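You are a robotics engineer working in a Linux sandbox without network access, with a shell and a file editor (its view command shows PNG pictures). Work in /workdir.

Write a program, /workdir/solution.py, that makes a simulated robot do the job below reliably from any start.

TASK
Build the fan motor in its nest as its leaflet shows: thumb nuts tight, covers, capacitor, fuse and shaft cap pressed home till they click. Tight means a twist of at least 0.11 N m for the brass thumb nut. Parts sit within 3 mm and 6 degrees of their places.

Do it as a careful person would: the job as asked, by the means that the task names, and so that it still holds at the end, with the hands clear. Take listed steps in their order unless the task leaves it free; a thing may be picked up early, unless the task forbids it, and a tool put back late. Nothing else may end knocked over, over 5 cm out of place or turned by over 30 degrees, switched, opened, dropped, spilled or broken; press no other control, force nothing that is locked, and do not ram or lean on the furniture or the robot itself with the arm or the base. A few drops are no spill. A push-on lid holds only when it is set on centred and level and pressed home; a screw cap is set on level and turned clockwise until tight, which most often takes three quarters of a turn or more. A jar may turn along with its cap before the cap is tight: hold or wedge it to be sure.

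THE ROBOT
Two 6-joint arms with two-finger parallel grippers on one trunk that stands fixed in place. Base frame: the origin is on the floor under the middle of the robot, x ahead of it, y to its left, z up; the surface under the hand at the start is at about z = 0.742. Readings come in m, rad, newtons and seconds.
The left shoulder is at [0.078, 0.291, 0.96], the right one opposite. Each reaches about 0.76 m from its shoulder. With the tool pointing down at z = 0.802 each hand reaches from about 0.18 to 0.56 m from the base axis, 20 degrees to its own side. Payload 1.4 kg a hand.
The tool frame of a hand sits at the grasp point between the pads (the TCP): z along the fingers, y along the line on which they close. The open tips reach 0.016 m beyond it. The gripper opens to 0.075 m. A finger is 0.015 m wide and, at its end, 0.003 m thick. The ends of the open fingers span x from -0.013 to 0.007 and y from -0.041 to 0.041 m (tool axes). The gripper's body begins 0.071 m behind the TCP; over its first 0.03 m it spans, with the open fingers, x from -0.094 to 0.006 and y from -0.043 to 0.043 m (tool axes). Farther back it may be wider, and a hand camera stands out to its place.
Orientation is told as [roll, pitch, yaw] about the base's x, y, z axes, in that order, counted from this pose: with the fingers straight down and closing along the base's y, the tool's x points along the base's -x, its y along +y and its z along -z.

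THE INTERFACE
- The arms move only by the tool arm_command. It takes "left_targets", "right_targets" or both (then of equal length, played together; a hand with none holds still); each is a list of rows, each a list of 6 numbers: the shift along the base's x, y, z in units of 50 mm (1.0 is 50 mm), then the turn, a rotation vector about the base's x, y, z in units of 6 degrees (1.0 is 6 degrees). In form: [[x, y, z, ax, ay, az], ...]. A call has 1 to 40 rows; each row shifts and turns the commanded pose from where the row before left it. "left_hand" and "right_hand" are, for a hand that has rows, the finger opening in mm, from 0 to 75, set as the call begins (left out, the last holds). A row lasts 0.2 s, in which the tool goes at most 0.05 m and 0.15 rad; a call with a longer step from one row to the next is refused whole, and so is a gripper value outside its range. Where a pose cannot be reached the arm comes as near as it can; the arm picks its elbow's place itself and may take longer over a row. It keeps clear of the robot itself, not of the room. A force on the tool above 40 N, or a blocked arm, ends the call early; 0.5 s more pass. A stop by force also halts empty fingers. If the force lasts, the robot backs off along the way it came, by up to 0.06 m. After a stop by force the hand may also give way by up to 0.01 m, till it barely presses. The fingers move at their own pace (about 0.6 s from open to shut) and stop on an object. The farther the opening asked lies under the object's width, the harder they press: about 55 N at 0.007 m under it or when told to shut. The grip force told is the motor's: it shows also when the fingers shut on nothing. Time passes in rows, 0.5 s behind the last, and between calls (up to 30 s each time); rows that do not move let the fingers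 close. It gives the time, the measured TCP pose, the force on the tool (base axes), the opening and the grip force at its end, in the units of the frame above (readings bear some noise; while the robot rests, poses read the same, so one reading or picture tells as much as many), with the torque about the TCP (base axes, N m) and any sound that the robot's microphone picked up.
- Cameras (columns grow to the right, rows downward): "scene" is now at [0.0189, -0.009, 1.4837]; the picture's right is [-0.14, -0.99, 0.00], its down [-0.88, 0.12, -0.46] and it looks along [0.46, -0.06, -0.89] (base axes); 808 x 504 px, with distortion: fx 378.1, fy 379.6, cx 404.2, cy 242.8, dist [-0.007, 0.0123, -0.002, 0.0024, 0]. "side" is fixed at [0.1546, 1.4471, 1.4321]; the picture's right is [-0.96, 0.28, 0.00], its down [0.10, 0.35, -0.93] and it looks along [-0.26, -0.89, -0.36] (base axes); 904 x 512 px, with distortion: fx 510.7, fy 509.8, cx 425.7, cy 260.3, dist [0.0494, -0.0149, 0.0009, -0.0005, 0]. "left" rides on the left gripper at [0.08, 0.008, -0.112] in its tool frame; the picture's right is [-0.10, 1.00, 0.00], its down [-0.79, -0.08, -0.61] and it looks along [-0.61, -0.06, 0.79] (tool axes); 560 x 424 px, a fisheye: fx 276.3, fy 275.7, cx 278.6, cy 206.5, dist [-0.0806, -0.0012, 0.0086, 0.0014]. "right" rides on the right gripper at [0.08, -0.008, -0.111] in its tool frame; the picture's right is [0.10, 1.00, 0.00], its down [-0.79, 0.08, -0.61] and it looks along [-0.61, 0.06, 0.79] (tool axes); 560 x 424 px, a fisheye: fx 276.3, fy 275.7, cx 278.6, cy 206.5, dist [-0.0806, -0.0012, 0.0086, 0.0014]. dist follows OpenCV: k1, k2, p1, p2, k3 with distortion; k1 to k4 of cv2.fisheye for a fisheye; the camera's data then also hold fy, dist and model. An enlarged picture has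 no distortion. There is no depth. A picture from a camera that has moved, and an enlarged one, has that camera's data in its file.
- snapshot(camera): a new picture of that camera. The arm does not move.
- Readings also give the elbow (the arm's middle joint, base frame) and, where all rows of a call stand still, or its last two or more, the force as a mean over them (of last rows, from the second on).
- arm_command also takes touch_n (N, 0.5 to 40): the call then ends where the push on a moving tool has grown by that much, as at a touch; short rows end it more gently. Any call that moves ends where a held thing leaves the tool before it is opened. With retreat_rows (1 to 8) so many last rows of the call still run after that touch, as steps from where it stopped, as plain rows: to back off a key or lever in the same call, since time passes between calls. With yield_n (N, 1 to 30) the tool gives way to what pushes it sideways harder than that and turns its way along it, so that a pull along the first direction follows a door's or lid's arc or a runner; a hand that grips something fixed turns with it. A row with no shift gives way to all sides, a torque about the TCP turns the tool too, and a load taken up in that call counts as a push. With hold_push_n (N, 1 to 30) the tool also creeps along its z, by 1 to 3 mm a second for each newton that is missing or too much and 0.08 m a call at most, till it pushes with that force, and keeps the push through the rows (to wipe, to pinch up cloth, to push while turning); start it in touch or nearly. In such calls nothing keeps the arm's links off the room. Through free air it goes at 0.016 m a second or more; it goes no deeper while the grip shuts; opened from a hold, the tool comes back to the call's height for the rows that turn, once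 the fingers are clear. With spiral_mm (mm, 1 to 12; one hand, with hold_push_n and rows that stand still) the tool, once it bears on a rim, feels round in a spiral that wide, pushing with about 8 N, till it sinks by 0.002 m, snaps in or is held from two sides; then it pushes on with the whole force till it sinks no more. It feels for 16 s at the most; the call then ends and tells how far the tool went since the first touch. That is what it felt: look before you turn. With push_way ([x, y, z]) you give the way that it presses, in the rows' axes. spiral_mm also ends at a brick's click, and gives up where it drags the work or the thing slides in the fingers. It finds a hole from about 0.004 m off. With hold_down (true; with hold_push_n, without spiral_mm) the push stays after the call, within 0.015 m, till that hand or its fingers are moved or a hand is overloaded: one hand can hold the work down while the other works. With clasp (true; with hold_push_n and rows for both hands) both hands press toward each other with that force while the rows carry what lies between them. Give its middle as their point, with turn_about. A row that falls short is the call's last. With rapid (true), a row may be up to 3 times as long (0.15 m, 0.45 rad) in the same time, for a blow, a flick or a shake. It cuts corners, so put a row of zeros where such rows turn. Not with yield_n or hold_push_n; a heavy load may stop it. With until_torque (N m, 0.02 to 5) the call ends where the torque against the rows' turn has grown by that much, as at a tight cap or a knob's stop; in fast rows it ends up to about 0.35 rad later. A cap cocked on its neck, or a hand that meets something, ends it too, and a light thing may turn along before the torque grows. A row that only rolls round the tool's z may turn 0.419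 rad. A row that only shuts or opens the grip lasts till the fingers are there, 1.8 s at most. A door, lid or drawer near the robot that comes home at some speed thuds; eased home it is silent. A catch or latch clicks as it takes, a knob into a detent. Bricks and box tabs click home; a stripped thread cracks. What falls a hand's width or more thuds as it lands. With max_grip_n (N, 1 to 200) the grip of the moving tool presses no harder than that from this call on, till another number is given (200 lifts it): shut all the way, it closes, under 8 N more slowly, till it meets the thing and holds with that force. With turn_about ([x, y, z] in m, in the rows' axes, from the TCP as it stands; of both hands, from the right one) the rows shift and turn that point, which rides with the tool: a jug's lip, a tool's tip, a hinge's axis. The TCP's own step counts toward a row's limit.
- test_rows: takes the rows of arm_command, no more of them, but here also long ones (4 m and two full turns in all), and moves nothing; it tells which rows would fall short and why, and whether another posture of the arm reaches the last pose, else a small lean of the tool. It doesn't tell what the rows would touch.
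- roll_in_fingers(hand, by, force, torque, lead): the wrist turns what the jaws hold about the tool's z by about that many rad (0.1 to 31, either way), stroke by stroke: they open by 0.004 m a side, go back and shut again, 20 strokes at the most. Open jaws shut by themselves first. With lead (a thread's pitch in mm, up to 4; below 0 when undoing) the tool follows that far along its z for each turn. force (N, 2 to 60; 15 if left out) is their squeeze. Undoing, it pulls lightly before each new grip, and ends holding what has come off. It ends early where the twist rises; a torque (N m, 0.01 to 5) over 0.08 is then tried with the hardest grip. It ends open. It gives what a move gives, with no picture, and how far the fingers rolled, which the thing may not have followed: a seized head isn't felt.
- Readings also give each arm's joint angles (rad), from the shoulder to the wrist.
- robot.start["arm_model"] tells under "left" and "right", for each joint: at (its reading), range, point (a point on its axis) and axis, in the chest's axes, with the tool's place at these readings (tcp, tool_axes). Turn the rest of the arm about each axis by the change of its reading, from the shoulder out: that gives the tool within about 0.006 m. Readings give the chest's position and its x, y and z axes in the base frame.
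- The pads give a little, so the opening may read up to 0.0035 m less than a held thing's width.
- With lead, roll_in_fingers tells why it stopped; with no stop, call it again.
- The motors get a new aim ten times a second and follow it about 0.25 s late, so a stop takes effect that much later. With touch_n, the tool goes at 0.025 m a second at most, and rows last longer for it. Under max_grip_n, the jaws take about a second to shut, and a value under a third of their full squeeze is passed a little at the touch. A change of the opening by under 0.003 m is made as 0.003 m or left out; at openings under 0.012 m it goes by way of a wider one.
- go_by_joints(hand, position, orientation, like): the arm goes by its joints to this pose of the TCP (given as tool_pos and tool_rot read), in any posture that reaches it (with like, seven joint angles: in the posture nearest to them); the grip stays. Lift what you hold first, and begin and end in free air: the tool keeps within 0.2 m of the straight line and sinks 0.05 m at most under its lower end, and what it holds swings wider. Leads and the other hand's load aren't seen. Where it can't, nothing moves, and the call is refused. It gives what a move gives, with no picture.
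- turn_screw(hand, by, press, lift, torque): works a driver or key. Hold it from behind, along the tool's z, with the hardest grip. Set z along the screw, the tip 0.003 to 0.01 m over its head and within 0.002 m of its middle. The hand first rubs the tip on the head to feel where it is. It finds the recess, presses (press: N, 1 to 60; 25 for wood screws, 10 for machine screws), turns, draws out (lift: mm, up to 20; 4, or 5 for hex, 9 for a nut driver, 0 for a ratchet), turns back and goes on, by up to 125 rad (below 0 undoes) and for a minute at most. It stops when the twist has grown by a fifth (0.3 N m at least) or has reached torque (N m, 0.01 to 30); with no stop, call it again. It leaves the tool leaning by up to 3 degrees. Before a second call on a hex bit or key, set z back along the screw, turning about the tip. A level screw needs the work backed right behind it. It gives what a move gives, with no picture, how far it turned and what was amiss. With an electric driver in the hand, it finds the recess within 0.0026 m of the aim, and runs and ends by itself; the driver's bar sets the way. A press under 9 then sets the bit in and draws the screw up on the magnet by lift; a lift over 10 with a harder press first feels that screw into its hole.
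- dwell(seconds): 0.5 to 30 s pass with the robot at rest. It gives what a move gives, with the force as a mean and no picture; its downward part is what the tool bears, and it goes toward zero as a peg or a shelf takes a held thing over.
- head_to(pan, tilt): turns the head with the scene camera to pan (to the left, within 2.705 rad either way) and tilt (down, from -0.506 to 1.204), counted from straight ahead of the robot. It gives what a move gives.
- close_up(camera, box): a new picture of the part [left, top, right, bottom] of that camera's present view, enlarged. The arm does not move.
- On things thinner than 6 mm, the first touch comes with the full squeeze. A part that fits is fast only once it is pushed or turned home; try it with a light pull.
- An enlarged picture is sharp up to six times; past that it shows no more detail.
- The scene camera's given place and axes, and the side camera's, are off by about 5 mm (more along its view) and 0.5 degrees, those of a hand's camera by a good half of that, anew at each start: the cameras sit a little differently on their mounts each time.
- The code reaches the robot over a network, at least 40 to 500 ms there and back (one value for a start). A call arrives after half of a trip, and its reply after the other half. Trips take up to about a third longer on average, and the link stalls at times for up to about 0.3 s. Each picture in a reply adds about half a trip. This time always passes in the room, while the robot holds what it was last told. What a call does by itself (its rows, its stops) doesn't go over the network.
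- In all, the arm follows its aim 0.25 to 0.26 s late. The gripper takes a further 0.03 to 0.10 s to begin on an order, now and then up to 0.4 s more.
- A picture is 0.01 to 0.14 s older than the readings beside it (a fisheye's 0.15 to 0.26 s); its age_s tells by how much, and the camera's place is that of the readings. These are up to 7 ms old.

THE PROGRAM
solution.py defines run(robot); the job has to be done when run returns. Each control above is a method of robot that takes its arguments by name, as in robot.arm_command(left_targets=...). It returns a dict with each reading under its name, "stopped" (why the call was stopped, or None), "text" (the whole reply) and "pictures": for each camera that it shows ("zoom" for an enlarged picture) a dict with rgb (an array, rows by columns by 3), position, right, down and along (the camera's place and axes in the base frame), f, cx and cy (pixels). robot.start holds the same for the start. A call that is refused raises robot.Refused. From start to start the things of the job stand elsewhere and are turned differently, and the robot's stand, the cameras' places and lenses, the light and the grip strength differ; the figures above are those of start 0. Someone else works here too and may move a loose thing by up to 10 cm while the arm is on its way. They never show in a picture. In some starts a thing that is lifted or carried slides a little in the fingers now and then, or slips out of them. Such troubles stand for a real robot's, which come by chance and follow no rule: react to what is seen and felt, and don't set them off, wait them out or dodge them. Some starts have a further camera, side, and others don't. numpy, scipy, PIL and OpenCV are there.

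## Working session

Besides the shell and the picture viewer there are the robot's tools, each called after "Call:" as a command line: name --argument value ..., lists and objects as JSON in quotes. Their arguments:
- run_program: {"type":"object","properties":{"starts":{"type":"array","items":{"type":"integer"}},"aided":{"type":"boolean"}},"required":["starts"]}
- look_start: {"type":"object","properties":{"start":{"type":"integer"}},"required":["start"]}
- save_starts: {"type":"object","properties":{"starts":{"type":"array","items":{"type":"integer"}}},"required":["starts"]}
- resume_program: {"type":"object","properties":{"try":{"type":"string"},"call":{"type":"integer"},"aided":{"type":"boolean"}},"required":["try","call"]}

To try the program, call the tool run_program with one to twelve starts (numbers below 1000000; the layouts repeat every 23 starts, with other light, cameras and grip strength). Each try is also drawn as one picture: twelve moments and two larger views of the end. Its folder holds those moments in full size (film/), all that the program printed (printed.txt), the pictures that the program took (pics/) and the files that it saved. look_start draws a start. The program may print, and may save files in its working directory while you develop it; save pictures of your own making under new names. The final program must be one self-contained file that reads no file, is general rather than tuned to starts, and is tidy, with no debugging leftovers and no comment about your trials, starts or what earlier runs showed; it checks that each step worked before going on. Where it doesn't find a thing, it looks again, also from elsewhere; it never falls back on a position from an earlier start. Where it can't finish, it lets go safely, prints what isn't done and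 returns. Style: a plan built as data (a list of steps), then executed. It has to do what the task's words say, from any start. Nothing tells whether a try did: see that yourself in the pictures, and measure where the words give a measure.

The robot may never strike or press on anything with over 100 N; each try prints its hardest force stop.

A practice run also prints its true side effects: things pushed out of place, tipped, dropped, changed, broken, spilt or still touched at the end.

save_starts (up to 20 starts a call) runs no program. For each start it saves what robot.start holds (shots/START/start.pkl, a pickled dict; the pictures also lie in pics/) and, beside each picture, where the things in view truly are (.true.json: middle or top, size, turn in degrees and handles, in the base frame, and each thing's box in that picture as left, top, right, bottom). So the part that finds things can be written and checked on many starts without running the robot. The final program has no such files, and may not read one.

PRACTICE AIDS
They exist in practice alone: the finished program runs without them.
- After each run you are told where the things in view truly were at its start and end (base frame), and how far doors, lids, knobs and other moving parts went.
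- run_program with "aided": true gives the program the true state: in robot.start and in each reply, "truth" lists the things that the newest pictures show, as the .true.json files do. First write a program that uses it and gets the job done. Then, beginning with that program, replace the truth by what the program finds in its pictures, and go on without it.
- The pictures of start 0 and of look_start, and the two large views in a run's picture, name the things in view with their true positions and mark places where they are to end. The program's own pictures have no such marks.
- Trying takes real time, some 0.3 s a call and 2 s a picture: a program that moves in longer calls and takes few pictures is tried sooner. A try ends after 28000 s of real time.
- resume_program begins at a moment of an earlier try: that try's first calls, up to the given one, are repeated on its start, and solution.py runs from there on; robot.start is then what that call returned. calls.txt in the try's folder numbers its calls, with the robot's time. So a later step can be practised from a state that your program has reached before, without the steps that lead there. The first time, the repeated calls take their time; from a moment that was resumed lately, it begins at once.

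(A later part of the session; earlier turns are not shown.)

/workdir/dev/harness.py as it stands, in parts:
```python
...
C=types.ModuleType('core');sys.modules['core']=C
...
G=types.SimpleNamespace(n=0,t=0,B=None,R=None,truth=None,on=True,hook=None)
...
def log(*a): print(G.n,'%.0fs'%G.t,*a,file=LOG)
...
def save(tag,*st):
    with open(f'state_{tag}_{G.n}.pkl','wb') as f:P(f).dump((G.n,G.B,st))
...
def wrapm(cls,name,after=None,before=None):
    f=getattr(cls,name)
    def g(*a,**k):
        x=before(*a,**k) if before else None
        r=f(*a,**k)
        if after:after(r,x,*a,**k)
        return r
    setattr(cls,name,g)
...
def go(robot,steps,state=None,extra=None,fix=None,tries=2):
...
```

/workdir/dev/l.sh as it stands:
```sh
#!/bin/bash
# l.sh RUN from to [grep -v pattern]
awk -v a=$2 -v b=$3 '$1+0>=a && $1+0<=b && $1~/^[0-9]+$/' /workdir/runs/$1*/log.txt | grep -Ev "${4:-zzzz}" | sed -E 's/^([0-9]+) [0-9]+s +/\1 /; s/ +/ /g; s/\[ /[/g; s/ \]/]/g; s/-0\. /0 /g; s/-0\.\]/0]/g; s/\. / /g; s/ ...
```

```bash
cd /workdir; sed -n 935,1242p solution.py
```

```text
# ---------------------------------------------------------------- an arm

FULL_GRIP, LIGHT_GRIP = 200, 9      # N


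class Arm:
    """An arm's joints, from the base to the wrist's roll, and its commands."""

    LINKS = [(2, (0.02, 0, 0)), (1, (0, 0, 0.264)), (1, (0.245, 0, 0.06)), (1, (0.074, 0, 0)),
             (2, (0, 0, 0)), (0, (0.1662, 0, -0.044))]
    TOOL = spin(1, np.pi / 2)
    LOW = np.array([-1.9, -0.7, -1.17, -1.53, -1.53, -2.05])
    HIGH = np.array([1.9, 2.0, 1.47, 1.53, 1.53, 2.05])
    STRAIGHT = -np.arctan2(0.245, 0.06)
    STRETCH = np.array([0, -0.49, 1, -0.51, 0, 0])      # bends the elbow and leaves the tool's direction and height
    STIFFNESS = np.array([80, 80, 80, 10, 10, 10.0])

    def __init__(self, robot, side):
        self.robot, self.side = robot, side
        self.sign = 1 if side == "left" else -1
        self.base = np.array([0.06, 0.3 * self.sign, 0.9604])
        self.rest = np.array([1.35 * self.sign, -0.03, 0.21, 1.39, 0, 0])
        self.sounds, self.most_grip = "", FULL_GRIP
        self.read(robot.start)
        self.aim, self.sent = self.q, self.reading

    def read(self, reply):
        turn = Rotation.from_euler("xyz", reply[self.side + "_tool_rot"]).as_matrix() @ DOWN
        self.reading = pose(reply[self.side + "_tool_pos"], turn)
        self.q = self.solve(self.reading)
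        self.wrench = np.r_[reply[self.side + "_ft_force"], reply[self.side + "_torque"]]
        self.width, self.squeeze = reply[self.side + "_gripper_width"], reply[self.side + "_grasp_force"]
        self.sounds += "".join(line for line in reply.get("text", "").splitlines() if line.startswith("heard"))
        self.reply = reply

    def chain(self, q):
        """The places and axes of the joints, the TCP's place last, and the tool's pose."""
        turn, places, axes = np.eye(3), [np.broadcast_to(self.base, q.shape[:-1] + (3,))], []
        for k, (axis, link) in enumerate(self.LINKS):
            turn = turn @ spin(axis, q[..., k])
            axes.append(turn[..., axis])
            places.append(places[-1] + turn @ link)
        tool = np.broadcast_to(np.eye(4), q.shape[:-1] + (4, 4)).copy()
        tool[..., :3, :3], tool[..., :3, 3] = turn @ self.TOOL, places[-1]
        return np.stack(places, -2), np.stack(axes, -2), tool

    def tool(self, q):
        return self.chain(q)[2]

    def solve(self, tool, least_bend=0.0):
        """The joints for tool poses; out of reach, the elbow comes out as straight as it may be."""
        turn = tool[..., :3, :3] @ self.TOOL.T
        wrist = tool[..., :3, 3] - turn @ self.LINKS[5][1] - self.base
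        yaw = np.arctan2(wrist[..., 1], wrist[..., 0])
        turn = spin(2, -yaw) @ turn
        pitch = np.arctan2(-turn[..., 2, 0], turn[..., 0, 0])
        out = np.hypot(wrist[..., 0], wrist[..., 1]) - 0.02 - 0.074 * np.cos(pitch)
        up = wrist[..., 2] + 0.074 * np.sin(pitch)
        upper, fore = 0.264, np.hypot(0.245, 0.06)
        bend = np.arccos(np.clip((out ** 2 + up ** 2 - upper ** 2 - fore ** 2) / (2 * upper * fore), -1, 1))
        bend = np.maximum(bend, least_bend)
        shoulder = np.arctan2(out, up) - np.arctan2(fore * np.sin(bend), upper + fore * np.cos(bend))
        elbow = bend + self.STRAIGHT
        return np.stack([yaw, shoulder, elbow, pitch - shoulder - elbow, np.arcsin(np.clip(turn[..., 1, 0], -1, 1)),
                         np.arctan2(-turn[..., 1, 2], turn[..., 1, 1])], -1)

    def slack(self, q):
        """How far the joints are from their nearest limit."""
        return np.minimum(q - self.LOW, self.HIGH - q).min(-1)

    def jacobian(self, q, point=(0, 0, 0)):
        places, axes, tool = self.chain(q)
        return np.c_[np.cross(axes, carry(tool, np.array(point)) - places[:-1]), axes].T

    def forcing(self, q, force, point, torque=(0, 0, 0)):
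        """What to add to the joints' aim so that a point of the tool pushes with a force."""
        return self.jacobian(q, point).T @ np.r_[force, torque] / self.STIFFNESS

    def rows(self, aims):
        """Rows of arm_command through these joint aims, with more put in where a step is too long."""
        rows = []
        for aim in aims:
            for count in itertools.count(1):
                poses = np.r_[[self.sent], self.tool(np.linspace(self.aim, aim, count + 1)[1:])]
                shifts = np.diff(poses[:, :3, 3], axis=0)
                turns = vector_of(poses[1:, :3, :3] @ poses[:-1, :3, :3].transpose(0, 2, 1))
                if np.linalg.norm(shifts, axis=1).max() < 0.047 and np.linalg.norm(turns, axis=1).max() < 0.145:
                    break
            rows += np.c_[shifts / 0.05, turns / (6 * DEG)].tolist()
            self.aim, self.sent = aim, poses[-1]
        return rows

    def follow(self, path, opening=None, most_grip=FULL_GRIP):
        """Runs through joint places, a row each at least; returns why it was stopped, if it was."""
        path = path + np.outer(np.maximum(self.LOW[2] + 0.04 - np.array(path)[:, 2], 0), self.STRETCH)
        rows = self.rows(np.clip(path, self.LOW - [0, 0.3, 0, 0, 0, 0], self.HIGH))
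        options = {}
        if opening is not None:
            options[self.side + "_hand"] = float(np.clip(opening / MM, 0, 75))
            if most_grip != self.most_grip:
                options["max_grip_n"] = self.most_grip = most_grip
        for k in range(0, len(rows), 40):
            try:
                self.read(self.robot.arm_command(**{self.side + "_targets": rows[k:k + 40]}, **options))
            except self.robot.Refused as refusal:
                self.aim, self.sent = self.q, self.reading
                self.anchor()
                raise Trouble(f"a move was refused: {refusal}") from refusal
            if stopped := self.reply["stopped"]:
                self.aim, self.sent = self.q, self.reading
                self.anchor()
                return stopped
        return None

    def anchor(self):
        """Commands the aim anew as a whole pose, so that no error of the rows' sum builds up."""
        turn = Rotation.from_matrix(self.sent[:3, :3] @ DOWN).as_euler("xyz")
        with contextlib.suppress(self.robot.Refused):
            self.read(self.robot.go_by_joints(hand=self.side, position=self.sent[:3, 3].tolist(), orientation=turn.tolist(),
                                              like=self.reply[self.side + "_joint angles"]))


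# ---------------------------------------------------------------- a hand: an arm with its errors and its camera

def way_out(tool):
    """The direction in which open fingers come off what lies between them: up, and sideways too if the hand is rolled."""
    closing = tool[:3, 1]
    return unit(UP - closing * closing[2]) if abs(closing[2]) > 0.2 else UP


class Hand(Arm):
    """Moves and looks in the table's true frame, by what is believed of the arm's errors."""

    DRAG = np.array([4, 10, 9.5, 6.5, 6.3, 7]) * 1e-3
    SHAKE = np.array([1.5, 1.5, -1.3, -1.3, 1.1, 1.1, -0.9, -0.9, 0.7, 0.7, -0.5, -0.5, 0, 0, 0])
    PLAY = np.array([2, 2.5, 2.5, 2, 1.2, 1]) * 1e-3
    WANDER = np.array([3, 6, 8, 6, 4, 4]) * 1e-3
    CENTRE = np.array([0.5, 0, TABLE_Z])

    def __init__(self, robot, side, belief):
        super().__init__(robot, side)
        self.belief = belief
        first = robot.start["pictures"][side]
        self.lens = {key: first[key] for key in ("f", "cx", "cy", "dist")}
        self.offsets, self.wander, self.play, self.mount = ((side, n) for n in ("offsets", "wander", "play", "mount"))
        self.errors = ["stand", self.offsets, self.wander, self.play, self.mount]
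        belief.set(self.offsets, np.zeros(6), np.diag(np.array([0.025, 0.025, 0.04, 0.06, 0.04, 0.05]) ** 2))
        belief.set(self.wander, np.zeros(6), np.diag(self.WANDER ** 2))
        belief.set(self.play, np.zeros(6), np.diag(self.PLAY ** 2))
        belief.set(self.mount, inverse(self.reading) @ camera_of(first), spread(3, 0.4))
        self.trim, self.burden = np.zeros(6), None
        self.calibrated = False

    def error(self):
        return self.belief[self.offsets] + self.belief[self.wander] + self.belief[self.play]

    def true(self, q=None):
        """The tool's true pose at these joint readings, or now."""
        return motion(self.belief["stand"], self.CENTRE) @ self.tool((self.q if q is None else q) + self.error())

    def joints(self, tools):
        """The joint readings at which the tool truly has these poses."""
        error = self.error()
        least_bend = self.LOW[2] + error[2] - self.STRAIGHT
        return self.solve(inverse(motion(self.belief["stand"], self.CENTRE)) @ tools, max(least_bend, 0.1)) - error

    def reaches(self, tools, margin=0.06):
        q = self.joints(tools)
        return (self.slack(q) > margin) & (q[..., 2] + self.error()[2] > self.LOW[2])

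    def camera(self):
        return self.true() @ self.belief[self.mount]

    def picture(self, points, margin):
        """An enlarged view of some points and of a margin (m) round them."""
        local = carry(inverse(self.camera()), points)
        angle = np.minimum(np.arctan2(np.linalg.norm(local[:, :2], axis=1), local[:, 2]), 1.2)
        radius = self.lens["f"] * angle * (1 + self.lens["dist"][0] * angle ** 2)
        pixels = np.array([self.lens["cx"], self.lens["cy"]]) + unit(local[:, :2]) * radius[:, None]
        pixels = np.clip(pixels, (70, 10), (490, 330))
        half = np.ptp(pixels, axis=0).max() / 2 + self.lens["f"] * margin / np.linalg.norm(local, axis=1).min()
        half = np.clip(half, 45, 165)
        middle = np.clip((pixels.min(0) + pixels.max(0)) / 2, half, (560 - half, 424 - half))
        box = np.r_[middle - half, middle + half].tolist()
        return View(self.robot.close_up(camera=self.side, box=box)["pictures"]["zoom"], self.camera(), spread((0, 0, 2), 0.7))

    def carrying(self, q):
        return self.forcing(q, UP * self.burden[0], self.burden[1]) if self.burden else 0

    def gearing(self, q):
        """How the trim acts on the joints. Its third part stretches the arm, by the same length at any bend of the elbow."""
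        rates = np.eye(6)
        rates[:, 2] = self.STRETCH / max(np.sin((q[2] - self.STRAIGHT) / 2), 0.1)
        return rates

    def bias(self, q):
        """What the aim must differ from the joints for the arm to carry itself and its load."""
        return self.gearing(q) @ self.trim + self.carrying(q)

    def pressed(self):
        """Whether something pushes the tool aside or holds it up."""
        return np.linalg.norm(self.wrench[:2]) > 5 or self.wrench[2] > 2.5

    def drag(self, q):
        """How far each joint trails its aim, by a friction that grows with the weight of the hand and its load."""
        return self.DRAG + 0.07 * np.abs(self.forcing(q, UP * 7, (-0.044, 0, -0.09)) + self.carrying(q))

    def swing(self, q):
        """A change of aim that just takes every joint through its friction."""
        return (self.drag(q) + 2e-3) * [1, 1, -1, 1, 1, 1]

    def leading(self, path):
        """Aims for a path that run ahead of it by each joint's friction."""
        aims, drag = [], self.drag(self.q)
        lead = self.aim - self.bias(self.q) - self.q
        for before, q in zip([self.q, *path], path):
            lead = np.clip(np.clip(lead, -drag, drag) + 12 * (q - before), -drag, drag)
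            aims.append(q + self.bias(q) + lead)
        return aims

    def send(self, aims, opening=None, most_grip=FULL_GRIP):
        """Runs through joint aims, and lets the belief forget what the move has changed."""
        before, span = self.q, np.ptp(np.r_[[self.q], aims], axis=0)
        stopped = self.follow(aims, opening, most_grip)
        travel = np.maximum(np.abs(self.q - before), span - 2.6 * self.DRAG)
        for name, size, keep in ((self.play, self.PLAY, np.exp(-travel / 0.008)),
                                 (self.wander, self.WANDER, np.full(6, np.exp(-np.linalg.norm(self.q - before) / 1.5)))):
            self.belief.fade(name, keep, size)
        return stopped

    def feel(self, aims):
        """Runs through joint aims in which nothing but a light touch is meant."""
        if "force" in (stopped := self.send(aims) or ""):
            raise Trouble(stopped)

    def move(self, path, opening=None):
        return self.send([q + self.bias(q) for q in path], opening)

    def line(self, goal, step, start=None):
        """Joint places along a straight way of the tool."""
        start = self.true() if start is None else start
        twist = twist_of(goal @ inverse(start), start[:3, 3])
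        count = int(max(np.linalg.norm(twist[:3]) / step, np.linalg.norm(twist[3:]) / 0.1)) + 1
        return self.joints(np.array([motion(twist * (k + 1) / count, start[:3, 3]) @ start for k in range(count)]))

    def settle(self, path, opening=None, shake=SHAKE):
        """Runs a path in free air and ends with fading shakes, which take the joints through their friction."""
        swing = self.swing(path[-1])
        if stopped := self.move([*path, *(path[-1] + np.outer(shake, swing))], opening):
            raise Trouble(stopped)
        if not self.pressed():
            miss = path[-1] - self.q
            share = np.clip(np.abs(miss / swing).max() / 2, 0.3, 0.8)
            self.trim = np.clip(self.trim + share * np.linalg.solve(self.gearing(self.q), miss), -0.016, 0.016)

    def glide(self, *tools):
        """Goes slowly and straight from pose to pose."""
        aims = self.leading(np.vstack([self.line(end, 4 * MM, start) for start, end in zip([None, *tools], tools)]))
        self.feel([*aims, aims[-1]])

    def rise(self, height):
        self.glide(moved(self.true(), UP * height))

    def withdraw(self, *distances):
        """Draws the fingers off what lies between them, with a halt at each distance."""
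        start = self.true()
        for distance in distances:
            self.glide(moved(start, way_out(start) * distance))

    def rub(self, tool, point, force, radius, lead=()):
        """Touches down at a pose and bears on it, shaking and circling ever less, so that a held part feels about."""
        share, swing = np.linspace(0, 1, len(self.SHAKE)), self.swing(self.q)
        circle = spin(2, 16 * share + self.reply["time_s"])[:, :, 0] * radius * np.interp(share, (0, 0.2, 0.85), (0, 1, 0))[:, None]
        path = self.joints(np.array([moved(tool, shift) for shift in circle]))
        self.feel([*self.leading(lead), *(q + self.bias(q) + self.forcing(q, -UP * force * min(1, 4 * part), point) + shake * swing
                                          for q, part, shake in zip(path, share, self.SHAKE))])

    def push(self, tool, point, forces):
        """Aims at a pose and pushes a point of the tool straight down on top of that, a row for each force."""
        q = self.joints(tool)
        return self.move([q + self.forcing(q, -UP * force, point) for force in forces])

    def home_in(self, point, place, within):
        """Nudges a point of the tool toward a place, till it is within some mm of it along each axis."""
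        for _ in range(3):
            miss = place - carry(self.true(), point)
            if np.linalg.norm(miss / within) < MM or np.linalg.norm(self.wrench[:3]) > 5:
                break
            self.nudge(point, miss)

    def nudge(self, point, shift):
        """Shifts a point of the tool a little by shoulder and wrist alone, while friction holds the rest."""
        joints = [1, 3, 4]
        rates = self.jacobian(self.q + self.error(), point)[:3, joints]
        step = np.zeros(6)
        step[joints] = np.linalg.solve(rates.T @ rates + 0.03 ** 2 * np.eye(3), rates.T @ shift)
        way, drag = np.sign(step), self.drag(self.q)
        slack = np.clip(0.9 * drag - (self.aim - self.bias(self.q) - self.q) * way, 0, 2.2 * drag)
        aim = self.aim + (way * slack + step) * (np.abs(step) > 1e-3)
        self.feel([(self.aim + aim) / 2, aim])

    def grip(self, opening, most=FULL_GRIP):
        self.send([self.aim] * (2 if most == FULL_GRIP else 7), opening, most)

    def clicked(self):
        return "snap" in self.sounds or "click" in self.sounds
```

```bash
cd /workdir; cmp solution.py dev/final_063.py && echo same; ls dev/*.sh; ls dev | grep -i "mk\|make"; tail -3 runs/061_start207/solution.py; grep -n "^_src" dev/harness.py | cut -c1-200; cat dev/mk* 2>/dev/null | head -30
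```

```text
same
dev/e.sh
dev/l.sh
dev/p3.sh
dev/p5.sh
dev/s.sh
dev/sv.sh
mk.py
mk0.py
mk1.py
mk2.py
mk3.py
mk4.py

def run(robot):
    go(robot,range(len(PLAN)),tries=7)
7:_src=open('/workdir/dev/core.py').read();open('core_used.py','w').write(_src);exec(compile(_src,os.path.abspath('core_used.py'),'exec'),C.__dict__)
# solution.py = harness with the core embedded (reads no file)
import sys
h=open('/workdir/dev/harness.py').read().replace("sys.path.insert(0,'/workdir/dev')\n","").replace("_src=open('/workdir/dev/core.py').read()","_src="+repr(open('/workdir/dev/core.py').read()))
open('/workdir/solution.py','w').write(h+"\ndef run(robot):\n    go(robot,range(len(PLAN)),tries=%s)\n"%sys.argv[1])
import sys,re,glob,pickle;sys.path.insert(0,'/workdir/dev')
from core import *
out=[]
for d in sorted(glob.glob('/workdir/runs/03[23]*')):
    last=None
    for l in open(d+'/log.txt'):
        m=re.match(r'(\d+) \S+\s+see (fuse|capacitor|shaft cap) ok',l)
        if m:n=int(m[1]);name=m[2];cur=(n,name)
        if 'marks' in l and last!=cur and int(l.split()[0])==n:
            last=cur
            pic,cam,tool,w,nm,T=pickle.load(open(f'{d}/v_{n}.pkl','rb'))
            pic['rgb']=cv2.imread(f'{d}/raw_{n}.png')[...,::-1].copy();V=View(pic,cam);k=KINDS[name]
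            f=V.fit([(k.solids,T)],[(gripper(w)[:3],tool)],carry(T,k.middle),spread((6,6,2),(1,1,5)),.015)
            if f.support>.55:out.append((d[-2:],n,name,pic,cam,tool,w,f.motion@T,f.support))
pickle.dump(out,open('/tmp/marks.pkl','wb'));print(len(out),{n:sum(o[2]==n for o in out) for n in('fuse','capacitor','shaft cap')})
import sys,pickle;sys.path.insert(0,'/workdir/dev')
from core import *
np.set_printoptions(precision=2,suppress=True,linewidth=200)
D=pickle.load(open('/tmp/marks.pkl','rb'));U=[]
for d in D:
    if not any(u[0]==d[0] and u[2]==d[2] and np.abs(u[4]-d[4])[:3].max()<.05 and np.abs(u[7]-d[7])[:3,3].max()<.03 for u in U):U.append(d)
pickle.dump(U,open('/tmp/marksU.pkl','wb'));print(len(U))
def stats(V,k,T):
    o=[]
    for m in k.marks:
        P=carry(T,m.pairs*MM);c=T[:3,:3]@m.normal@unit(V.eye-P[0].mean(0))
```

```bash
cd /workdir; cat > solution.py <<'E'
import sys;sys.path.insert(0,'/workdir/dev')
from harness import *
def a_follow(r,x,h,path,*a,**k):
    log('    aim',np.round(h.aim,2).tolist(),'q',np.round(h.q,2).tolist(),'J',np.round(h.reply[h.side+'_joint angles'],2).tolist(),'miss',(h.reading-h.sent)[:3,3]*1e3)
    pickle.dump((x,np.array(path)),open(f'path_{G.n}.pkl','wb'))
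wrapm(C.Arm,'follow',a_follow,lambda h,*a,**k:h.q)
wrapm(C,'approach',None,lambda B,t,p:save('a',t,p))
def run(robot):
    go(robot,range(4),tries=1)
E
cp solution.py dev/probe236.py; sed -n 1527,1880p dev/final_063.py
```

```text
    # ------------------------------------------------------------ room

    def cloud(self, thing):
        """Points on a thing, each with the distance that a hand must keep from it."""
        points = carry(self.pose(thing), thing.kind.skin)
        topples = thing.kind is KINDS["rotor"] and self.pose(thing)[2, 2] > 0.7
        return np.c_[points, np.full(len(points), 0 if thing.built else 14 * MM if topples else 2 * MM)]

    def obstacles(self, but=()):
        """Such points on everything that a hand must keep off. The robot's shelf is midway between where head and arms put it."""
        shelf = carry(motion(self.belief["stand"] / 2, Hand.CENTRE), SHELF_EDGE)
        room = (carry(self.leaflet, LEAFLET_FACE), 6 * MM), (shelf, 6 * MM), (self.clutter, 3 * MM)
        return np.vstack([*(self.cloud(thing) for thing in self.present(but) if not thing.holder),
                          *(np.c_[points, np.full(len(points), keep)] for points, keep in room)])


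def clearance(solids, T, obstacles, enough=0.03):
    """How far some solids at a pose are from the table and the obstacles, up to `enough`."""
    gap = enough
    for solid in solids:
        corners = carry(T, solid.corners)
        low, high = corners.min(0) - enough - 0.015, corners.max(0) + enough + 0.015
        near = obstacles[obstacles[:, 2] > low[2]]
        near = near[(near[:, 0] > low[0]) & (near[:, 0] < high[0]) & (near[:, 1] > low[1]) & (near[:, 1] < high[1])]
        gaps = solid.distance((near[:, :3] - T[:3, 3]) @ T[:3, :3]) - near[:, 3]
        gap = min(gap, corners[:, 2].min() - TABLE_Z, gaps.min(initial=enough))
    return gap


# ---------------------------------------------------------------- choosing grasps

SNUG = 0.7 * MM
AMPLE = np.array([0, 0, 0, 8 * MM])
ROOMS = (8, AMPLE), (24, AMPLE), (24, AMPLE / 3)


@dataclass
class Grasps:
    """Tool poses in a thing's frame. Those of one family hold it alike, by its symmetry."""
    tools: np.ndarray
    family: np.ndarray
    width: np.ndarray
    cost: np.ndarray
    rough: bool = False     # whether the hand may be rolled, and come nearer to its limits
    taken: bool = False     # whether the thing is in the fingers already


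@functools.lru_cache(None)
def grasps_of(kind):
    rows = []
    holds = [(hold, 0) for hold in kind.holds] + [(122, 2), (122, 4)] * (kind is KINDS["rotor"])
    for step, lean, (rank, (hold, short)) in itertools.product(range(24), range(-33, 34), enumerate(holds)):
        if kind.jaws[0] != kind.jaws[1] and step % 6 or short and not 19 < lean < 25:
            continue
        turn = spin(1, -lean * 4 * DEG) @ DOWN
        tips = (FINGERTIPS - PAD) @ turn.T
        beyond = max(0, (tips[:, 0] * np.sign(lean)).max() - kind.bulk.half[step // 6 % 2] + 2.5 * MM) + short * MM
        place = np.array([-np.sign(lean) * beyond, 0, hold * MM - tips[:, 2].min()]) - turn @ PAD
        family = (step % (24 // kind.turns if kind.turns else 1) * 67 + lean + 33) * len(holds) + rank
        rows.append((pose(turn=spin(2, step * 15 * DEG)) @ pose(place, turn), family,
                     kind.jaws[1 - step // 6 % 2] * MM, 0.4 * rank + 1.5 * short))
    if kind.lies:
        lying, first_free = kind.resting(np.zeros(3), 0, LYING), max(row[1] for row in rows) + 1
        for k, (yaw, lean) in enumerate(itertools.product((90, 270), range(-42, 55, 8))):
            tool, width = reaching_down(kind, lying, yaw, lean, 0)
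            rows.append((tool, first_free + k, width, 0.5))
    return Grasps(*(np.array(column) for column in zip(*rows)))


def reaching_down(kind, T, yaw, lean, roll):
    """A tool pose in a resting thing's frame that has its bulk between the fingertips, and the width there."""
    turn = spin(2, yaw * DEG) @ spin(1, -lean * DEG) @ DOWN @ spin(2, roll * DEG)
    width = np.ptp(carry(T, kind.bulk.corners) @ turn[:, 1])
    middle = carry(T, kind.bulk.middle)
    floor = middle[2] + 7 * MM if kind is KINDS["rotor"] else TABLE_Z + 2.5 * MM
    rise = floor - ((FINGERTIPS - PAD) @ turn[2]).min() + abs(turn[2, 1]) * (width / 2 + 5 * MM) - middle[2]
    slope = unit(UP - turn[:, 1] * turn[2, 1])
    return inverse(T) @ pose(middle + slope * rise / slope[2] - turn @ PAD, turn), width


@functools.lru_cache(None)
def rough_grasps(kind, attitude):
    """Grasps from any side, also askew, that are good enough to shift a small thing."""
    T, rows = kind.resting(np.zeros(3), 0, attitude), []
    rolls = (0, 8, -8, 16, -16, 25, -25, 35, -35, 46, -46, 58, -58)
    for yaw, lean, roll, short in (*itertools.product(range(0, 360, 15), range(-42, 63, 4), rolls, [0]),
                                   *itertools.product(range(0, 360, 6), range(46, 67, 2), rolls, [4])):
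        tool, width = reaching_down(kind, T, yaw, lean, roll)
        askew = abs(np.sin(2 * yaw * DEG)) * (attitude == LYING)
        rows.append((tool @ pose(-UP * short * MM), len(rows), width, 12 * abs((T @ tool)[2, 1]) + 2 * askew + 0.6 * short))
    return Grasps(*(np.array(column) for column in zip(*rows)), rough=True)


class Station:
    """A resting pose of a thing, and for one hand the cost of each grasp there.

    The costs are first those of reach and posture; room for the hand is checked only when asked.
    """

    def __init__(self, hand, kind, T, grasps, rise, spare, obstacles, cost=0.0):
        self.hand, self.kind, self.pose, self.grasps = hand, kind, T, grasps
        self.rise, self.spare, self.obstacles = rise, spare, obstacles
        tools = T @ grasps.tools
        rolls = grasps.rough or kind is KINDS["rotor"] and abs(T[2, 2]) < 0.7
        flattest = 0.05 if grasps.rough or kind is KINDS["rotor"] else -0.15
        self.index = np.nonzero((tools[:, 2, 2] < flattest) & (tools[:, 2, 0] < 0.72 + 0.1 * grasps.rough)
                                & (np.abs(tools[:, 2, 1]) < 0.2 + rolls))[0]
        self.tools = tools[self.index]
        lean = np.arccos(np.clip(-self.tools[:, 2, :3] @ spin(1, 12 * DEG)[:, 2], -1, 1))
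        lowest = (self.tools[:, 2, :3] @ np.vstack([s.corners for s in gripper(0.02)]).T).min(1) + self.tools[:, 2, 3]
        ends = np.array([self.tools, pose(UP * rise) @ self.tools])
        joints = hand.joints(ends)
        self.cost = ((cost + grasps.cost)[self.index] + (lean / (35 * DEG)) ** 2 + 0.1 * (joints[0, :, 4:] ** 2).sum(1)
                     + 2 * np.clip(1 - hand.slack(joints).min(0) / 0.35, 0, 1) ** 2)
        self.cost[~hand.reaches(ends, 0.03 if grasps.rough else 0.06).all(0) | (lowest < TABLE_Z)] = np.inf
        self.checked = np.zeros(len(self.index), bool)
        self.tally()

    def tally(self):
        self.best = np.full(self.grasps.family.max() + 1, np.inf)
        np.minimum.at(self.best, self.grasps.family[self.index], self.cost)

    def shun(self, tools):
        """Adds to the cost of the grasps that are much like some tool poses."""
        for tool in tools:
            self.cost += 3 * (np.linalg.norm((self.tools - tool) * [1, 1, 1, 15], axis=(1, 2)) < 0.25)
        self.tally()
        return self

    def choice(self, family):
        return np.argmin(np.where(self.grasps.family[self.index] == family, self.cost, np.inf))

    def opening(self, k):
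        return min(0.075, self.grasps.width[self.index[k]] + self.spare)

    def check(self, k, least=SNUG):
        """Adds the cost of a tight spot to a grasp; tells whether that had been done before."""
        if self.checked[k]:
            return True
        own = carry(self.pose, self.kind.skin[:0 if self.grasps.taken else None])
        obstacles = np.r_[self.obstacles, np.c_[own, np.zeros(len(own))]]
        gap = 0.01
        for rise in (0, self.rise):
            if gap > least:
                gap = min(gap, clearance(gripper(self.opening(k)), moved(self.tools[k], way_out(self.tools[k]) * rise), obstacles, 0.006))
        self.cost[k] += np.inf if gap <= least else (3 * max(0, 1 - gap / 0.004) ** 2
                                                     + 3 * (1 - clearance(HAND_BODY, self.tools[k], obstacles, 0.015) / 0.015) ** 2
                                                     + 6 * (clearance([VIEW_CONE], self.tools[k], obstacles[obstacles[:, 3] > 0], 0) < 0))
        self.checked[k] = True
        self.tally()
        return False


@dataclass
class Carry:
    """One hand takes a thing by a grasp and sets it down, in the end with the tool at `tool`."""
    hand: Hand
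    grasp: np.ndarray
    width: float
    opening: float
    goal: np.ndarray
    tool: np.ndarray
    final: bool
    cost: float
    rough: bool = False


def cheapest_carry(starts, goals, stops=(), most=1):
    """The first carry of the cheapest way from a start to a goal, in up to `most` carries by way of stops.

    Starts, goals and stops are lists of places, each a list of one Station for each hand.
    """
    places = [*starts, *stops, *goals]
    is_stop = np.array([0] * len(starts) + [1] * len(stops) + [0] * len(goals), bool)
    table = np.array([np.concatenate([station.best for station in place]) for place in places])
    families = len(places[0][0].best)
    while True:
        reached = np.r_[np.zeros(len(starts)), np.full(len(places) - len(starts), np.inf)]
        trail, ends = [], []
        for _ in range(most):
            taken = reached[:, None] + table
            source = taken.argmin(0)
            set_down = taken.min(0) + table + 2.5
            trail.append((source, set_down.argmin(1)))
            ends.append(set_down.min(1)[-len(goals):])
            reached = np.where(is_stop, set_down.min(1), np.inf)
        count, goal = np.unravel_index(np.argmin(ends), np.shape(ends))
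        cost = ends[count][goal]
        if not np.isfinite(cost):
            return None
        place, settled = len(places) - len(goals) + goal, True
        for source, column in trail[count::-1]:
            hand, family = divmod(column[place], families)
            pair = []
            for index in (place, source[column[place]]):
                station = places[index][hand]
                pair.append((station, station.choice(family)))
                settled &= station.check(pair[-1][1])
                table[index, hand * families:(hand + 1) * families] = station.best
            place = index
        if settled:
            (to, j), (start, i) = pair
            return Carry(start.hand, start.grasps.tools[start.index[i]], start.grasps.width[start.index[i]],
                         start.opening(i), to.pose, to.tools[j], count == 0, cost)


def easiest(stations, least=SNUG):
    """The station and the number of the cheapest grasp for which there is room, or None."""
    while stations:
        best = min(stations, key=lambda station: station.best.min())
        if not np.isfinite(best.best.min()):
            break
        k = best.cost.argmin()
        if best.check(k, least):
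            return best, k
    return None


def stations_at(bench, thing, obstacles, T, rise, spare, cost=0.0, rough=False):
    grasps = rough_grasps(thing.kind, thing.kind.attitude(T)) if rough else grasps_of(thing.kind)
    return [Station(hand, thing.kind, T, grasps, rise, spare, obstacles, cost) for hand in bench.hands]


def starts_of(bench, thing, obstacles, rough=False):
    """The places for taking a thing from where it is, with the fingers wide open or less so."""
    kind, T = thing.kind, bench.pose(thing)
    if kind.reversible and T[2, 2] < 0:
        T = bench.belief.values[thing] = T @ pose(UP * kind.height, spin(0, np.pi))
    if abs(T[2, 2]) < 0.7:
        roll = np.arctan2(-T[2, 1], -T[2, 0])
        period = 2 * np.pi / (kind.turns or 360)
        T = bench.belief.values[thing] = T @ pose(turn=spin(2, roll - wrap(roll, period)))
    return [[station.shun(thing.missed) for station in stations_at(bench, thing, obstacles, T, 0.035, spare, cost, rough)]
            for spare, cost in ((14 * MM, 0), (8 * MM, 1))]


def ends_of(bench, thing, obstacles, goals):
    """The places for letting a thing go at its goals. Of one that was lying, the camera should see more than an end."""
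    blind = 5 * thing.kind.lies * (np.abs(grasps_of(thing.kind).tools[:, 2, :3] @ SIGHT) > np.cos(20 * DEG))
    return [stations_at(bench, thing, obstacles, goal, rise, 7 * MM, cost + blind) for goal, rise, cost in goals]


def stops_of(bench, thing, obstacles, avoid=()):
    """Yields sets of places for setting a thing down on the mat: a few with ample room first, then more and tighter ones."""
    for count, keep in ROOMS:
        kept = obstacles + keep
        if rests := resting_places(bench, thing, bench.pose(thing)[2, 2] < 0.7, avoid, count):
            yield [stations_at(bench, thing, kept, T, 0.035, 14 * MM) for T in rests]


def first(plans):
    return next(filter(None, plans), None)


def free_spots(bench, thing, count, avoid):
    """Roomy places on the mat, well apart and off some points, to set a thing down."""
    others = np.r_[bench.obstacles([thing])[::3, :3], np.reshape(avoid, (-1, 3)), np.reshape(bench.shunned, (-1, 3))]
    spots, room = bench.free[:, :3], bench.free[:, 3]
    room = np.minimum(room, cKDTree(others[:, :2]).query(spots[:, :2])[0])
    merit = np.minimum(room, 0.07) - 0.15 * np.abs(bench.reach(spots) - 0.38)
    away = np.linalg.norm(spots - bench.pose(bench.nest)[:3, 3], axis=1)
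    merit[(room < thing.kind.radius * 0.8 + 0.015) | (away > 0.36)] = -np.inf
    chosen = []
    while len(chosen) < count and np.isfinite(merit.max()):
        chosen.append(spots[merit.argmax()])
        merit[np.linalg.norm(spots - chosen[-1], axis=1) < (0.07 if count <= 8 else 0.04)] = -np.inf
    return chosen


def resting_places(bench, thing, lying, avoid=(), count=8):
    """Poses on the mat in which a thing can be set down; lying ones too if asked."""
    kind, places = thing.kind, []
    for spot in free_spots(bench, thing, count, avoid):
        if kind is not KINDS["rotor"]:
            yaws = np.arange(0, 2 * np.pi / kind.turns, 15 * DEG) if kind.turns > 1 else [heading(bench.pose(thing)[:3, 0])]
            places += [kind.resting(spot, yaw, STANDING) for yaw in yaws]
        if lying:
            places += [kind.resting(spot, yaw, LYING) for yaw in np.arange(0, 2 * np.pi, 20 * DEG)]
    return places


def plan_carry(bench, thing, goals):
    """How to begin bringing a thing to one of its goals: poses, each with the way down to it and a cost."""
    obstacles = bench.obstacles([thing])
    starts = starts_of(bench, thing, obstacles)
    ends = ends_of(bench, thing, obstacles, goals)
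    if not (easiest(sum(starts, [])) and easiest(sum(ends, []))):
        return None
    direct = cheapest_carry(starts, ends)
    if direct and direct.cost < 6:
        return direct
    return first(cheapest_carry(starts, ends, stops, 4) for stops in stops_of(bench, thing, obstacles)) or direct


def plan_aside(bench, thing, avoid=()):
    """How to bring a thing to a roomy place on the mat."""
    obstacles = bench.obstacles([thing])
    starts = starts_of(bench, thing, obstacles)
    return easiest(sum(starts, [])) and first(cheapest_carry(starts, stops) for stops in stops_of(bench, thing, obstacles, avoid))


def plan_rough(bench, thing, avoid, most):
    """How to bring a small thing to a roomy place on the mat by a grasp from any side."""
    obstacles, T = bench.obstacles([thing]), bench.pose(thing)
    found = thing.kind.radius < 0.03 and easiest(sum(starts_of(bench, thing, obstacles, True), []))
    if found and found[0].cost[found[1]] < most:
        start, i = found
        grasp, width = start.grasps.tools[start.index[i]], start.grasps.width[start.index[i]]
        middle, only = carry(T, thing.kind.middle), Grasps(grasp[None], np.zeros(1, int), np.full(1, width), np.zeros(1), True)
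        for count, keep in ROOMS:
            kept = obstacles + keep
            rests = [motion(np.r_[(spot - middle)[:2], 0, UP * yaw], middle) @ start.pose
                     for spot in free_spots(bench, thing, 2 * count, avoid) for yaw in np.radians(np.arange(-120, 121, 10))]
            if found := easiest([Station(start.hand, thing.kind, rest, only, 0.035, 8 * MM, kept, 30 * bench.reach(rest[:3, 3]))
                                 for rest in rests]):
                return Carry(start.hand, grasp, width, start.opening(i), found[0].pose, found[0].tools[0], True, start.cost[i], True)
    return None


def hindrances(bench, thing, places, movable):
    """Those of some things that keep the hand from a thing's places, and points where the hand wants to be."""
    hemmed, alone = (easiest(sum(places(bench.obstacles(but)), [])) for but in ([thing], [thing, *movable]))
    if not alone or hemmed and hemmed[0].cost[hemmed[1]] < alone[0].cost[alone[1]] + 3:
        return [], ()
    station, k = alone
    solids, tool = gripper(station.opening(k)), station.tools[k]
    return ([one for one in movable if any(clearance(solids, moved(tool, UP * rise), bench.cloud(one), 0.01) <= SNUG for rise in (0, station.rise))],
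            np.vstack([carry(tool, solid.corners) for solid in solids]))


def grounded(thing, tool, held):
    """A tool pose, raised or lowered till the thing that it holds is on the table, or else the hand nearly."""
    hand = np.vstack([solid.corners for solid in gripper(thing.holder.width)])
    return moved(tool, UP * (TABLE_Z - min(carry(tool @ held, thing.kind.corners)[:, 2].min(), carry(tool, hand)[:, 2].min() - MM / 2)))


def plan_held(bench, thing, goals=()):
    """Where a thing can go as it now sits in the fingers: to one of its goals, or else onto the mat."""
    hand, kind, obstacles = thing.holder, thing.kind, bench.obstacles()
    count = kind.turns or 24
    tools = np.array([pose(turn=spin(2, 2 * np.pi * k / count)) for k in range(count)]) @ inverse(bench.belief[thing])
    grasps = Grasps(tools, np.zeros(count, int), np.full(count, hand.width + MM), np.zeros(count), True, True)
    mat = ((rest, 0.035, 3.0 * (rest[2, 2] < 0.7)) for rest in resting_places(bench, thing, True))
    anyhow = ((grounded(thing, pose(spot, spin(2, heading(spot - hand.base)) @ spin(1, -pitch) @ DOWN), bench.belief[thing])
               @ bench.belief[thing], 0.035, 0) for spot in free_spots(bench, thing, 12, ()) for pitch in (0, 0.35, 0.7))
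    for places, final in ((goals, True), (mat, False), (anyhow, False)):
        kept = obstacles + AMPLE * (not final)
        if found := easiest([Station(hand, kind, T, grasps, rise, 6 * MM, kept, cost) for T, rise, cost in places], -1.5 * MM):
            station, k = found
            return Carry(hand, tools[0], grasps.width[0], station.opening(k), station.tools[k] @ bench.belief[thing],
                         station.tools[k], final, station.cost[k])
    raise Trouble(f"there is no place to put the {thing.name}")
```

Call:
run_program --starts '[236]'

```text
start 236: the program ran to its end; ended at 224 s after 58 calls; force stops 0; side effects: none; picture: runs/064_start236/film.png
truly, at the start (base frame, m): stator middle [0.352, 0.282, 0.763], turned -47.0 degrees; rotor middle [0.648, 0.073, 0.764], turned -134.0 degrees; front motor shield middle [0.563, -0.113, 0.756], turned 144.0 degrees; bronze bush middle [0.281, 0.112, 0.752], turned 156.0 degrees; felt ring middle [0.314, 0.181, 0.75], turned 121.0 degrees; red spacer middle [0.304, 0.029, 0.748], turned 77.0 degrees; bronze bush middle [0.245, 0.089, 0.752], turned 72.0 degrees; felt ring middle [0.333, -0.052, 0.75], turned 29.0 degrees; red spacer middle [0.543, 0.015, 0.748], turned 14.0 degrees; brass thumb nut middle [0.249, 0.151, 0.749], turned -76.0 degrees; brass thumb nut middle [0.489, -0.227, 0.749], turned 14.0 degrees; brass thumb nut middle [0.593, 0.133, 0.749], turned -39.0 degrees; brass thumb nut middle [0.456, -0.164, 0.749], turned 147.0 degrees; black bearing cover middle [0.411, -0.109, 0.754], turned 120.0 degrees; blue bearing cover middle [0.485, -0.04, 0.754], turned 151.0 degrees; black capacitor middle [0.391, -0.013, 0.751], turned 23.0 degrees
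truly, at the end (base frame, m): stator middle [0.352, 0.282, 0.763], turned -47.0 degrees; rotor middle [0.648, 0.073, 0.764], turned -134.0 degrees; front motor shield middle [0.563, -0.113, 0.756], turned 144.0 degrees; bronze bush middle [0.281, 0.112, 0.752], turned 156.0 degrees; felt ring middle [0.314, 0.181, 0.75], turned 121.0 degrees; red spacer middle [0.304, 0.029, 0.748], turned 77.0 degrees; bronze bush middle [0.245, 0.089, 0.752], turned 72.0 degrees; felt ring middle [0.333, -0.052, 0.75], turned 29.0 degrees; red spacer middle [0.543, 0.015, 0.748], turned 14.0 degrees; brass thumb nut middle [0.249, 0.151, 0.749], turned -76.0 degrees; brass thumb nut middle [0.489, -0.227, 0.749], turned 14.0 degrees; brass thumb nut middle [0.593, 0.133, 0.749], turned -39.0 degrees; brass thumb nut middle [0.456, -0.164, 0.749], turned 147.0 degrees; black bearing cover middle [0.411, -0.109, 0.754], turned 120.0 degrees; blue bearing cover middle [0.485, -0.04, 0.754], turned 151.0 degrees; black capacitor middle [0.391, -0.013, 0.751], turned 23.0 degrees
GAVE UP at 3 set the fuse in call 58
done 58 calls
```

```bash
cd /workdir; bash dev/l.sh 064 30 60 | tail -70
```

```text
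30 see nest ok sup 0.84 n578 d [-0.1 1.4 -0.5] [0.3 0 0] 
30 offsets right [20.2 -13.4 31.1 -21.1 -8.4 76.4] trim [-0.7 -4.1 -1.3 0.2 0.8 0.3]
30 ==== STEP 3 set the fuse in
30 PLAN fuse right pitch 38>38 final False cost 18.3 open 30 goal at [-47.4 -107.9 7] tilt [-55.3 14.8] yaw 22.4
32 aim [0.58, 0.96, -0.39, 0.43, -0.34, 0.41] q [0.58, 0.96, -0.38, 0.42, -0.34, 0.41] J [0.58, 0.96, 0.0, 1.19, 0.43, 1.91, 0.41] miss [-1.4 -0.1 -3.
32 r travel.settle 36 tcp [559.4 -19.6 806.8] F [0.7 1 0.2] w30.0 g0 
33 see fuse ok sup 0.67 n207 d [1.8 0 -1.9] [-0.6 0 -0.3] at [187.4 0.8 6.9] tilt [41.2 39.8] yaw -30.4
33 marks 0.3>4.3 
34 aim [0.55, 1.12, -0.53, 0.42, -0.35, 0.38] q [0.55, 1.11, -0.53, 0.42, -0.34, 0.39] J [0.56, 1.1, 0.0, 1.04, 0.43, 1.92, 0.39] miss [0.5 2.9 7.6]
34 r descend.glide 13 tcp [583.2 -21.9 775.1] F [-0.9 0.2 0.5] w30.0 g0 
35 aim [0.55, 1.12, -0.53, 0.41, -0.32, 0.38] q [0.55, 1.1, -0.53, 0.42, -0.33, 0.39] J [0.56, 1.1, 0.0, 1.04, 0.42, 1.9, 0.39] miss [1.4 0.7 8.2]
35 r home_in.nudge 2 tcp [583.2 -20 775.2] F [0.5 -0.3 0.9] w30.0 g0 
36 aim [0.56, 1.14, -0.52, 0.38, -0.35, 0.4] q [0.56, 1.13, -0.52, 0.39, -0.34, 0.39] J [0.56, 1.12, 0.0, 1.05, 0.39, 1.91, 0.39] miss [1.8 1.4 9.7]
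36 r descend.glide 5 tcp [582.2 -18.7 763.3] F [0.6 0 0.9] w30.0 g0 
37 aim [0.56, 1.15, -0.52, 0.38, -0.36, 0.4] q [0.56, 1.13, -0.52, 0.38, -0.34, 0.39] J [0.56, 1.13, 0.0, 1.05, 0.39, 1.92, 0.39] miss [1.4 1.2 9]
37 r home_in.nudge 2 tcp [582.5 -19.7 760.4] F [-1 -1 1.1] w30.0 g0 
38 aim [0.56, 1.15, -0.52, 0.38, -0.36, 0.4] q [0.56, 1.13, -0.51, 0.37, -0.35, 0.39] J [0.56, 1.13, 0.0, 1.06, 0.38, 1.92, 0.39] miss [2.6 1.8 9.4]
38 r take.grip 2 tcp [583.7 -19.1 760.8] F [0.3 0.6 1.3] w21.0 g52 
39 aim [0.56, 1.07, -0.55, 0.47, -0.35, 0.39] q [0.56, 1.07, -0.54, 0.46, -0.35, 0.39] J [0.56, 1.07, 0.0, 1.03, 0.46, 1.92, 0.39] miss [-1.9 0.1 -5.8
39 r take.settle 20 at [186.3 0.7 39] tilt [41.1 39.9] yaw -47.1 F [0.5 -0.3 -0.4] w21.0 g52 
40 see fuse ok sup 0.65 n265 d [-1.2 0.2 0.9] [0.5 0.7 0.2] at [185.7 0.3 39.8] tilt [40.9 40.1] yaw -133.8
40 marks 4.3>4.2 
43 aim [0.8, 0.8, -0.02, 0.58, 0.64, -1.3] q [0.8, 0.81, -0.01, 0.58, 0.64, -1.3] J [0.8, 0.81, 0.0, 1.55, 0.58, 0.94, -1.3] miss [-2.5 -2.6 -4.5]
43 r travel.settle 41 at [-45.5 -110.8 26.1] tilt [-55.4 14.5] yaw -42.9 F [0 -0.1 -0.4] w21.0 g52 
44 see fuse ok sup 0.65 n257 d [-0.5 0.4 -0.2] [0.6 0.7 0.9] at [-45.9 -110.7 25.8] tilt [-55.6 13.7] yaw -73.7
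45 aim [0.8, 0.84, 0.03, 0.47, 0.63, -1.27] q [0.8, 0.83, 0.03, 0.48, 0.64, -1.27] J [0.8, 0.83, 0.0, 1.6, 0.48, 0.93, -1.26] miss [-1.2 0.5 2.4]
45 r set_aside.rub 22 at [-47.1 -109.5 7.8] tilt [-55.3 14.9] yaw -86.8 F [-0.8 -1.4 0] w21.0 g52 
46 aim [0.8, 0.83, 0.02, 0.48, 0.64, -1.27] q [0.8, 0.83, 0.03, 0.47, 0.64, -1.26] J [0.8, 0.83, 0.0, 1.6, 0.48, 0.93, -1.26] miss [-2.1 -0.9 -3.1]
46 r set_aside.let_go 2 tcp [332.3 73.3 761.4] F [-0.2 0.1 -1.7] w21.0 g52 
47 aim [0.8, 0.83, 0.02, 0.48, 0.64, -1.27] q [0.8, 0.83, 0.03, 0.48, 0.64, -1.26] J [0.8, 0.83, 0.0, 1.6, 0.48, 0.93, -1.26] miss [-1.9 -1 -3]
47 r let_go.grip 2 tcp [332.5 73.2 761.5] F [-0.2 0.1 0.1] w36.0 g0 
48 aim [0.8, 0.74, -0.01, 0.59, 0.64, -1.27] q [0.8, 0.75, -0.0, 0.58, 0.64, -1.27] J [0.8, 0.75, 0.0, 1.57, 0.58, 0.93, -1.27] miss [-3.2 -3 -9.1]
48 r withdraw.glide 10 tcp [334 74 799] F [-0.6 0.3 -0.4] w36.0 g0 
48 PLAN fuse left pitch 50>-40 final False cost 11.3 open 36 goal at [-200.4 -76.5 0] tilt [0 0] yaw 135.0
49 aim [-1.35, -0.04, 0.21, 1.39, 0.0, -0.0] q [-1.35, -0.03, 0.2, 1.39, 0.01, -0.01] J [-1.35, -0.03, 0.0, 1.77, 1.39, 1.56, -0.01] miss [1.9 -2.2 -0
49 r travel.park 33 tcp [117.1 -514.2 995.5] F [0.6 -0.2 0.2] w36.0 g0 
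52 aim [-0.51, -0.02, 1.24, -0.5, -0.41, 0.31] q [-0.51, -0.02, 1.24, -0.51, -0.41, 0.31] J [0.51, -0.02, 0.0, 2.81, -0.5, 1.16, -0.31] miss [-0.4 -0.
52 l travel.settle 42 tcp [309.4 112 823.2] F [0.1 -0.2 0] w36.0 g0 
53 see fuse NO sup 0.18 n164 d [23.4 -11.9 18.3] [-1.5 -3.5 5.3] at [-47.1 -109.5 7] tilt [-55.3 14.8] yaw -14.0
53 see fuse NO sup 0.35 n158 d [-25.5 -16.3 -20.4] [1.6 2.1 -9.5] at [-47.1 -109.5 7] tilt [-55.3 14.8] yaw -14.0
53 PRINT Trouble: the fuse is not where it was
54 aim [1.35, -0.03, 0.21, 1.39, 0.0, 0.0] q [1.34, -0.04, 0.21, 1.39, -0.0, 0.01] J [-1.34, -0.04, 0.0, 1.78, 1.39, 1.57, -0.01] miss [1.7 -1.1 -0.3]
54 l clear_hands.park 27 tcp [119.3 502.5 1002.1] F [0.5 -1.3 -1.1] w36.0 g0 
58 SURVEY lost []
```

```bash
cd /workdir; sed -i 's/tries=1/tries=2/' solution.py dev/probe236.py; tail -2 solution.py
```

```text
def run(robot):
    go(robot,range(4),tries=2)
```

Call:
run_program --starts '[236]'

```text
start 236: the program ran to its end; ended at 305 s after 85 calls; force stops 0; side effects: none; picture: runs/065_start236/film.png
truly, at the start (base frame, m): stator middle [0.352, 0.282, 0.763], turned -47.0 degrees; rotor middle [0.648, 0.073, 0.764], turned -134.0 degrees; front motor shield middle [0.563, -0.113, 0.756], turned 144.0 degrees; bronze bush middle [0.281, 0.112, 0.752], turned 156.0 degrees; felt ring middle [0.314, 0.181, 0.75], turned 121.0 degrees; red spacer middle [0.304, 0.029, 0.748], turned 77.0 degrees; bronze bush middle [0.245, 0.089, 0.752], turned 72.0 degrees; felt ring middle [0.333, -0.052, 0.75], turned 29.0 degrees; red spacer middle [0.543, 0.015, 0.748], turned 14.0 degrees; brass thumb nut middle [0.249, 0.151, 0.749], turned -76.0 degrees; brass thumb nut middle [0.489, -0.227,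 0.749], turned 14.0 degrees; brass thumb nut middle [0.593, 0.133, 0.749], turned -39.0 degrees; brass thumb nut middle [0.456, -0.164, 0.749], turned 147.0 degrees; black bearing cover middle [0.411, -0.109, 0.754], turned 120.0 degrees; blue bearing cover middle [0.485, -0.04, 0.754], turned 151.0 degrees; black capacitor middle [0.391, -0.013, 0.751], turned 23.0 degrees
truly, at the end (base frame, m): stator middle [0.352, 0.282, 0.763], turned -47.0 degrees; rotor middle [0.648, 0.073, 0.764], turned -134.0 degrees; front motor shield middle [0.563, -0.113, 0.756], turned 144.0 degrees; bronze bush middle [0.281, 0.112, 0.752], turned 156.0 degrees; felt ring middle [0.314, 0.181, 0.75], turned 121.0 degrees; red spacer middle [0.304, 0.029, 0.748], turned 77.0 degrees; bronze bush middle [0.245, 0.089, 0.752], turned 72.0 degrees; felt ring middle [0.333, -0.052, 0.75], turned 29.0 degrees; red spacer middle [0.543, 0.015, 0.748], turned 14.0 degrees; brass thumb nut middle [0.249, 0.151, 0.749], turned -76.0 degrees; brass thumb nut middle [0.489, -0.227, 0.749], turned 14.0 degrees; brass thumb nut middle [0.593, 0.133, 0.749], turned -39.0 degrees; brass thumb nut middle [0.456, -0.164, 0.749], turned 147.0 degrees; black bearing cover middle [0.411, -0.109, 0.754], turned 120.0 degrees; blue bearing cover middle [0.485, -0.04, 0.754], turned 151.0 degrees; black capacitor middle [0.391, -0.013, 0.751], turned 23.0 degrees
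GAVE UP at 3 set the fuse in call 85
done 85 calls
```

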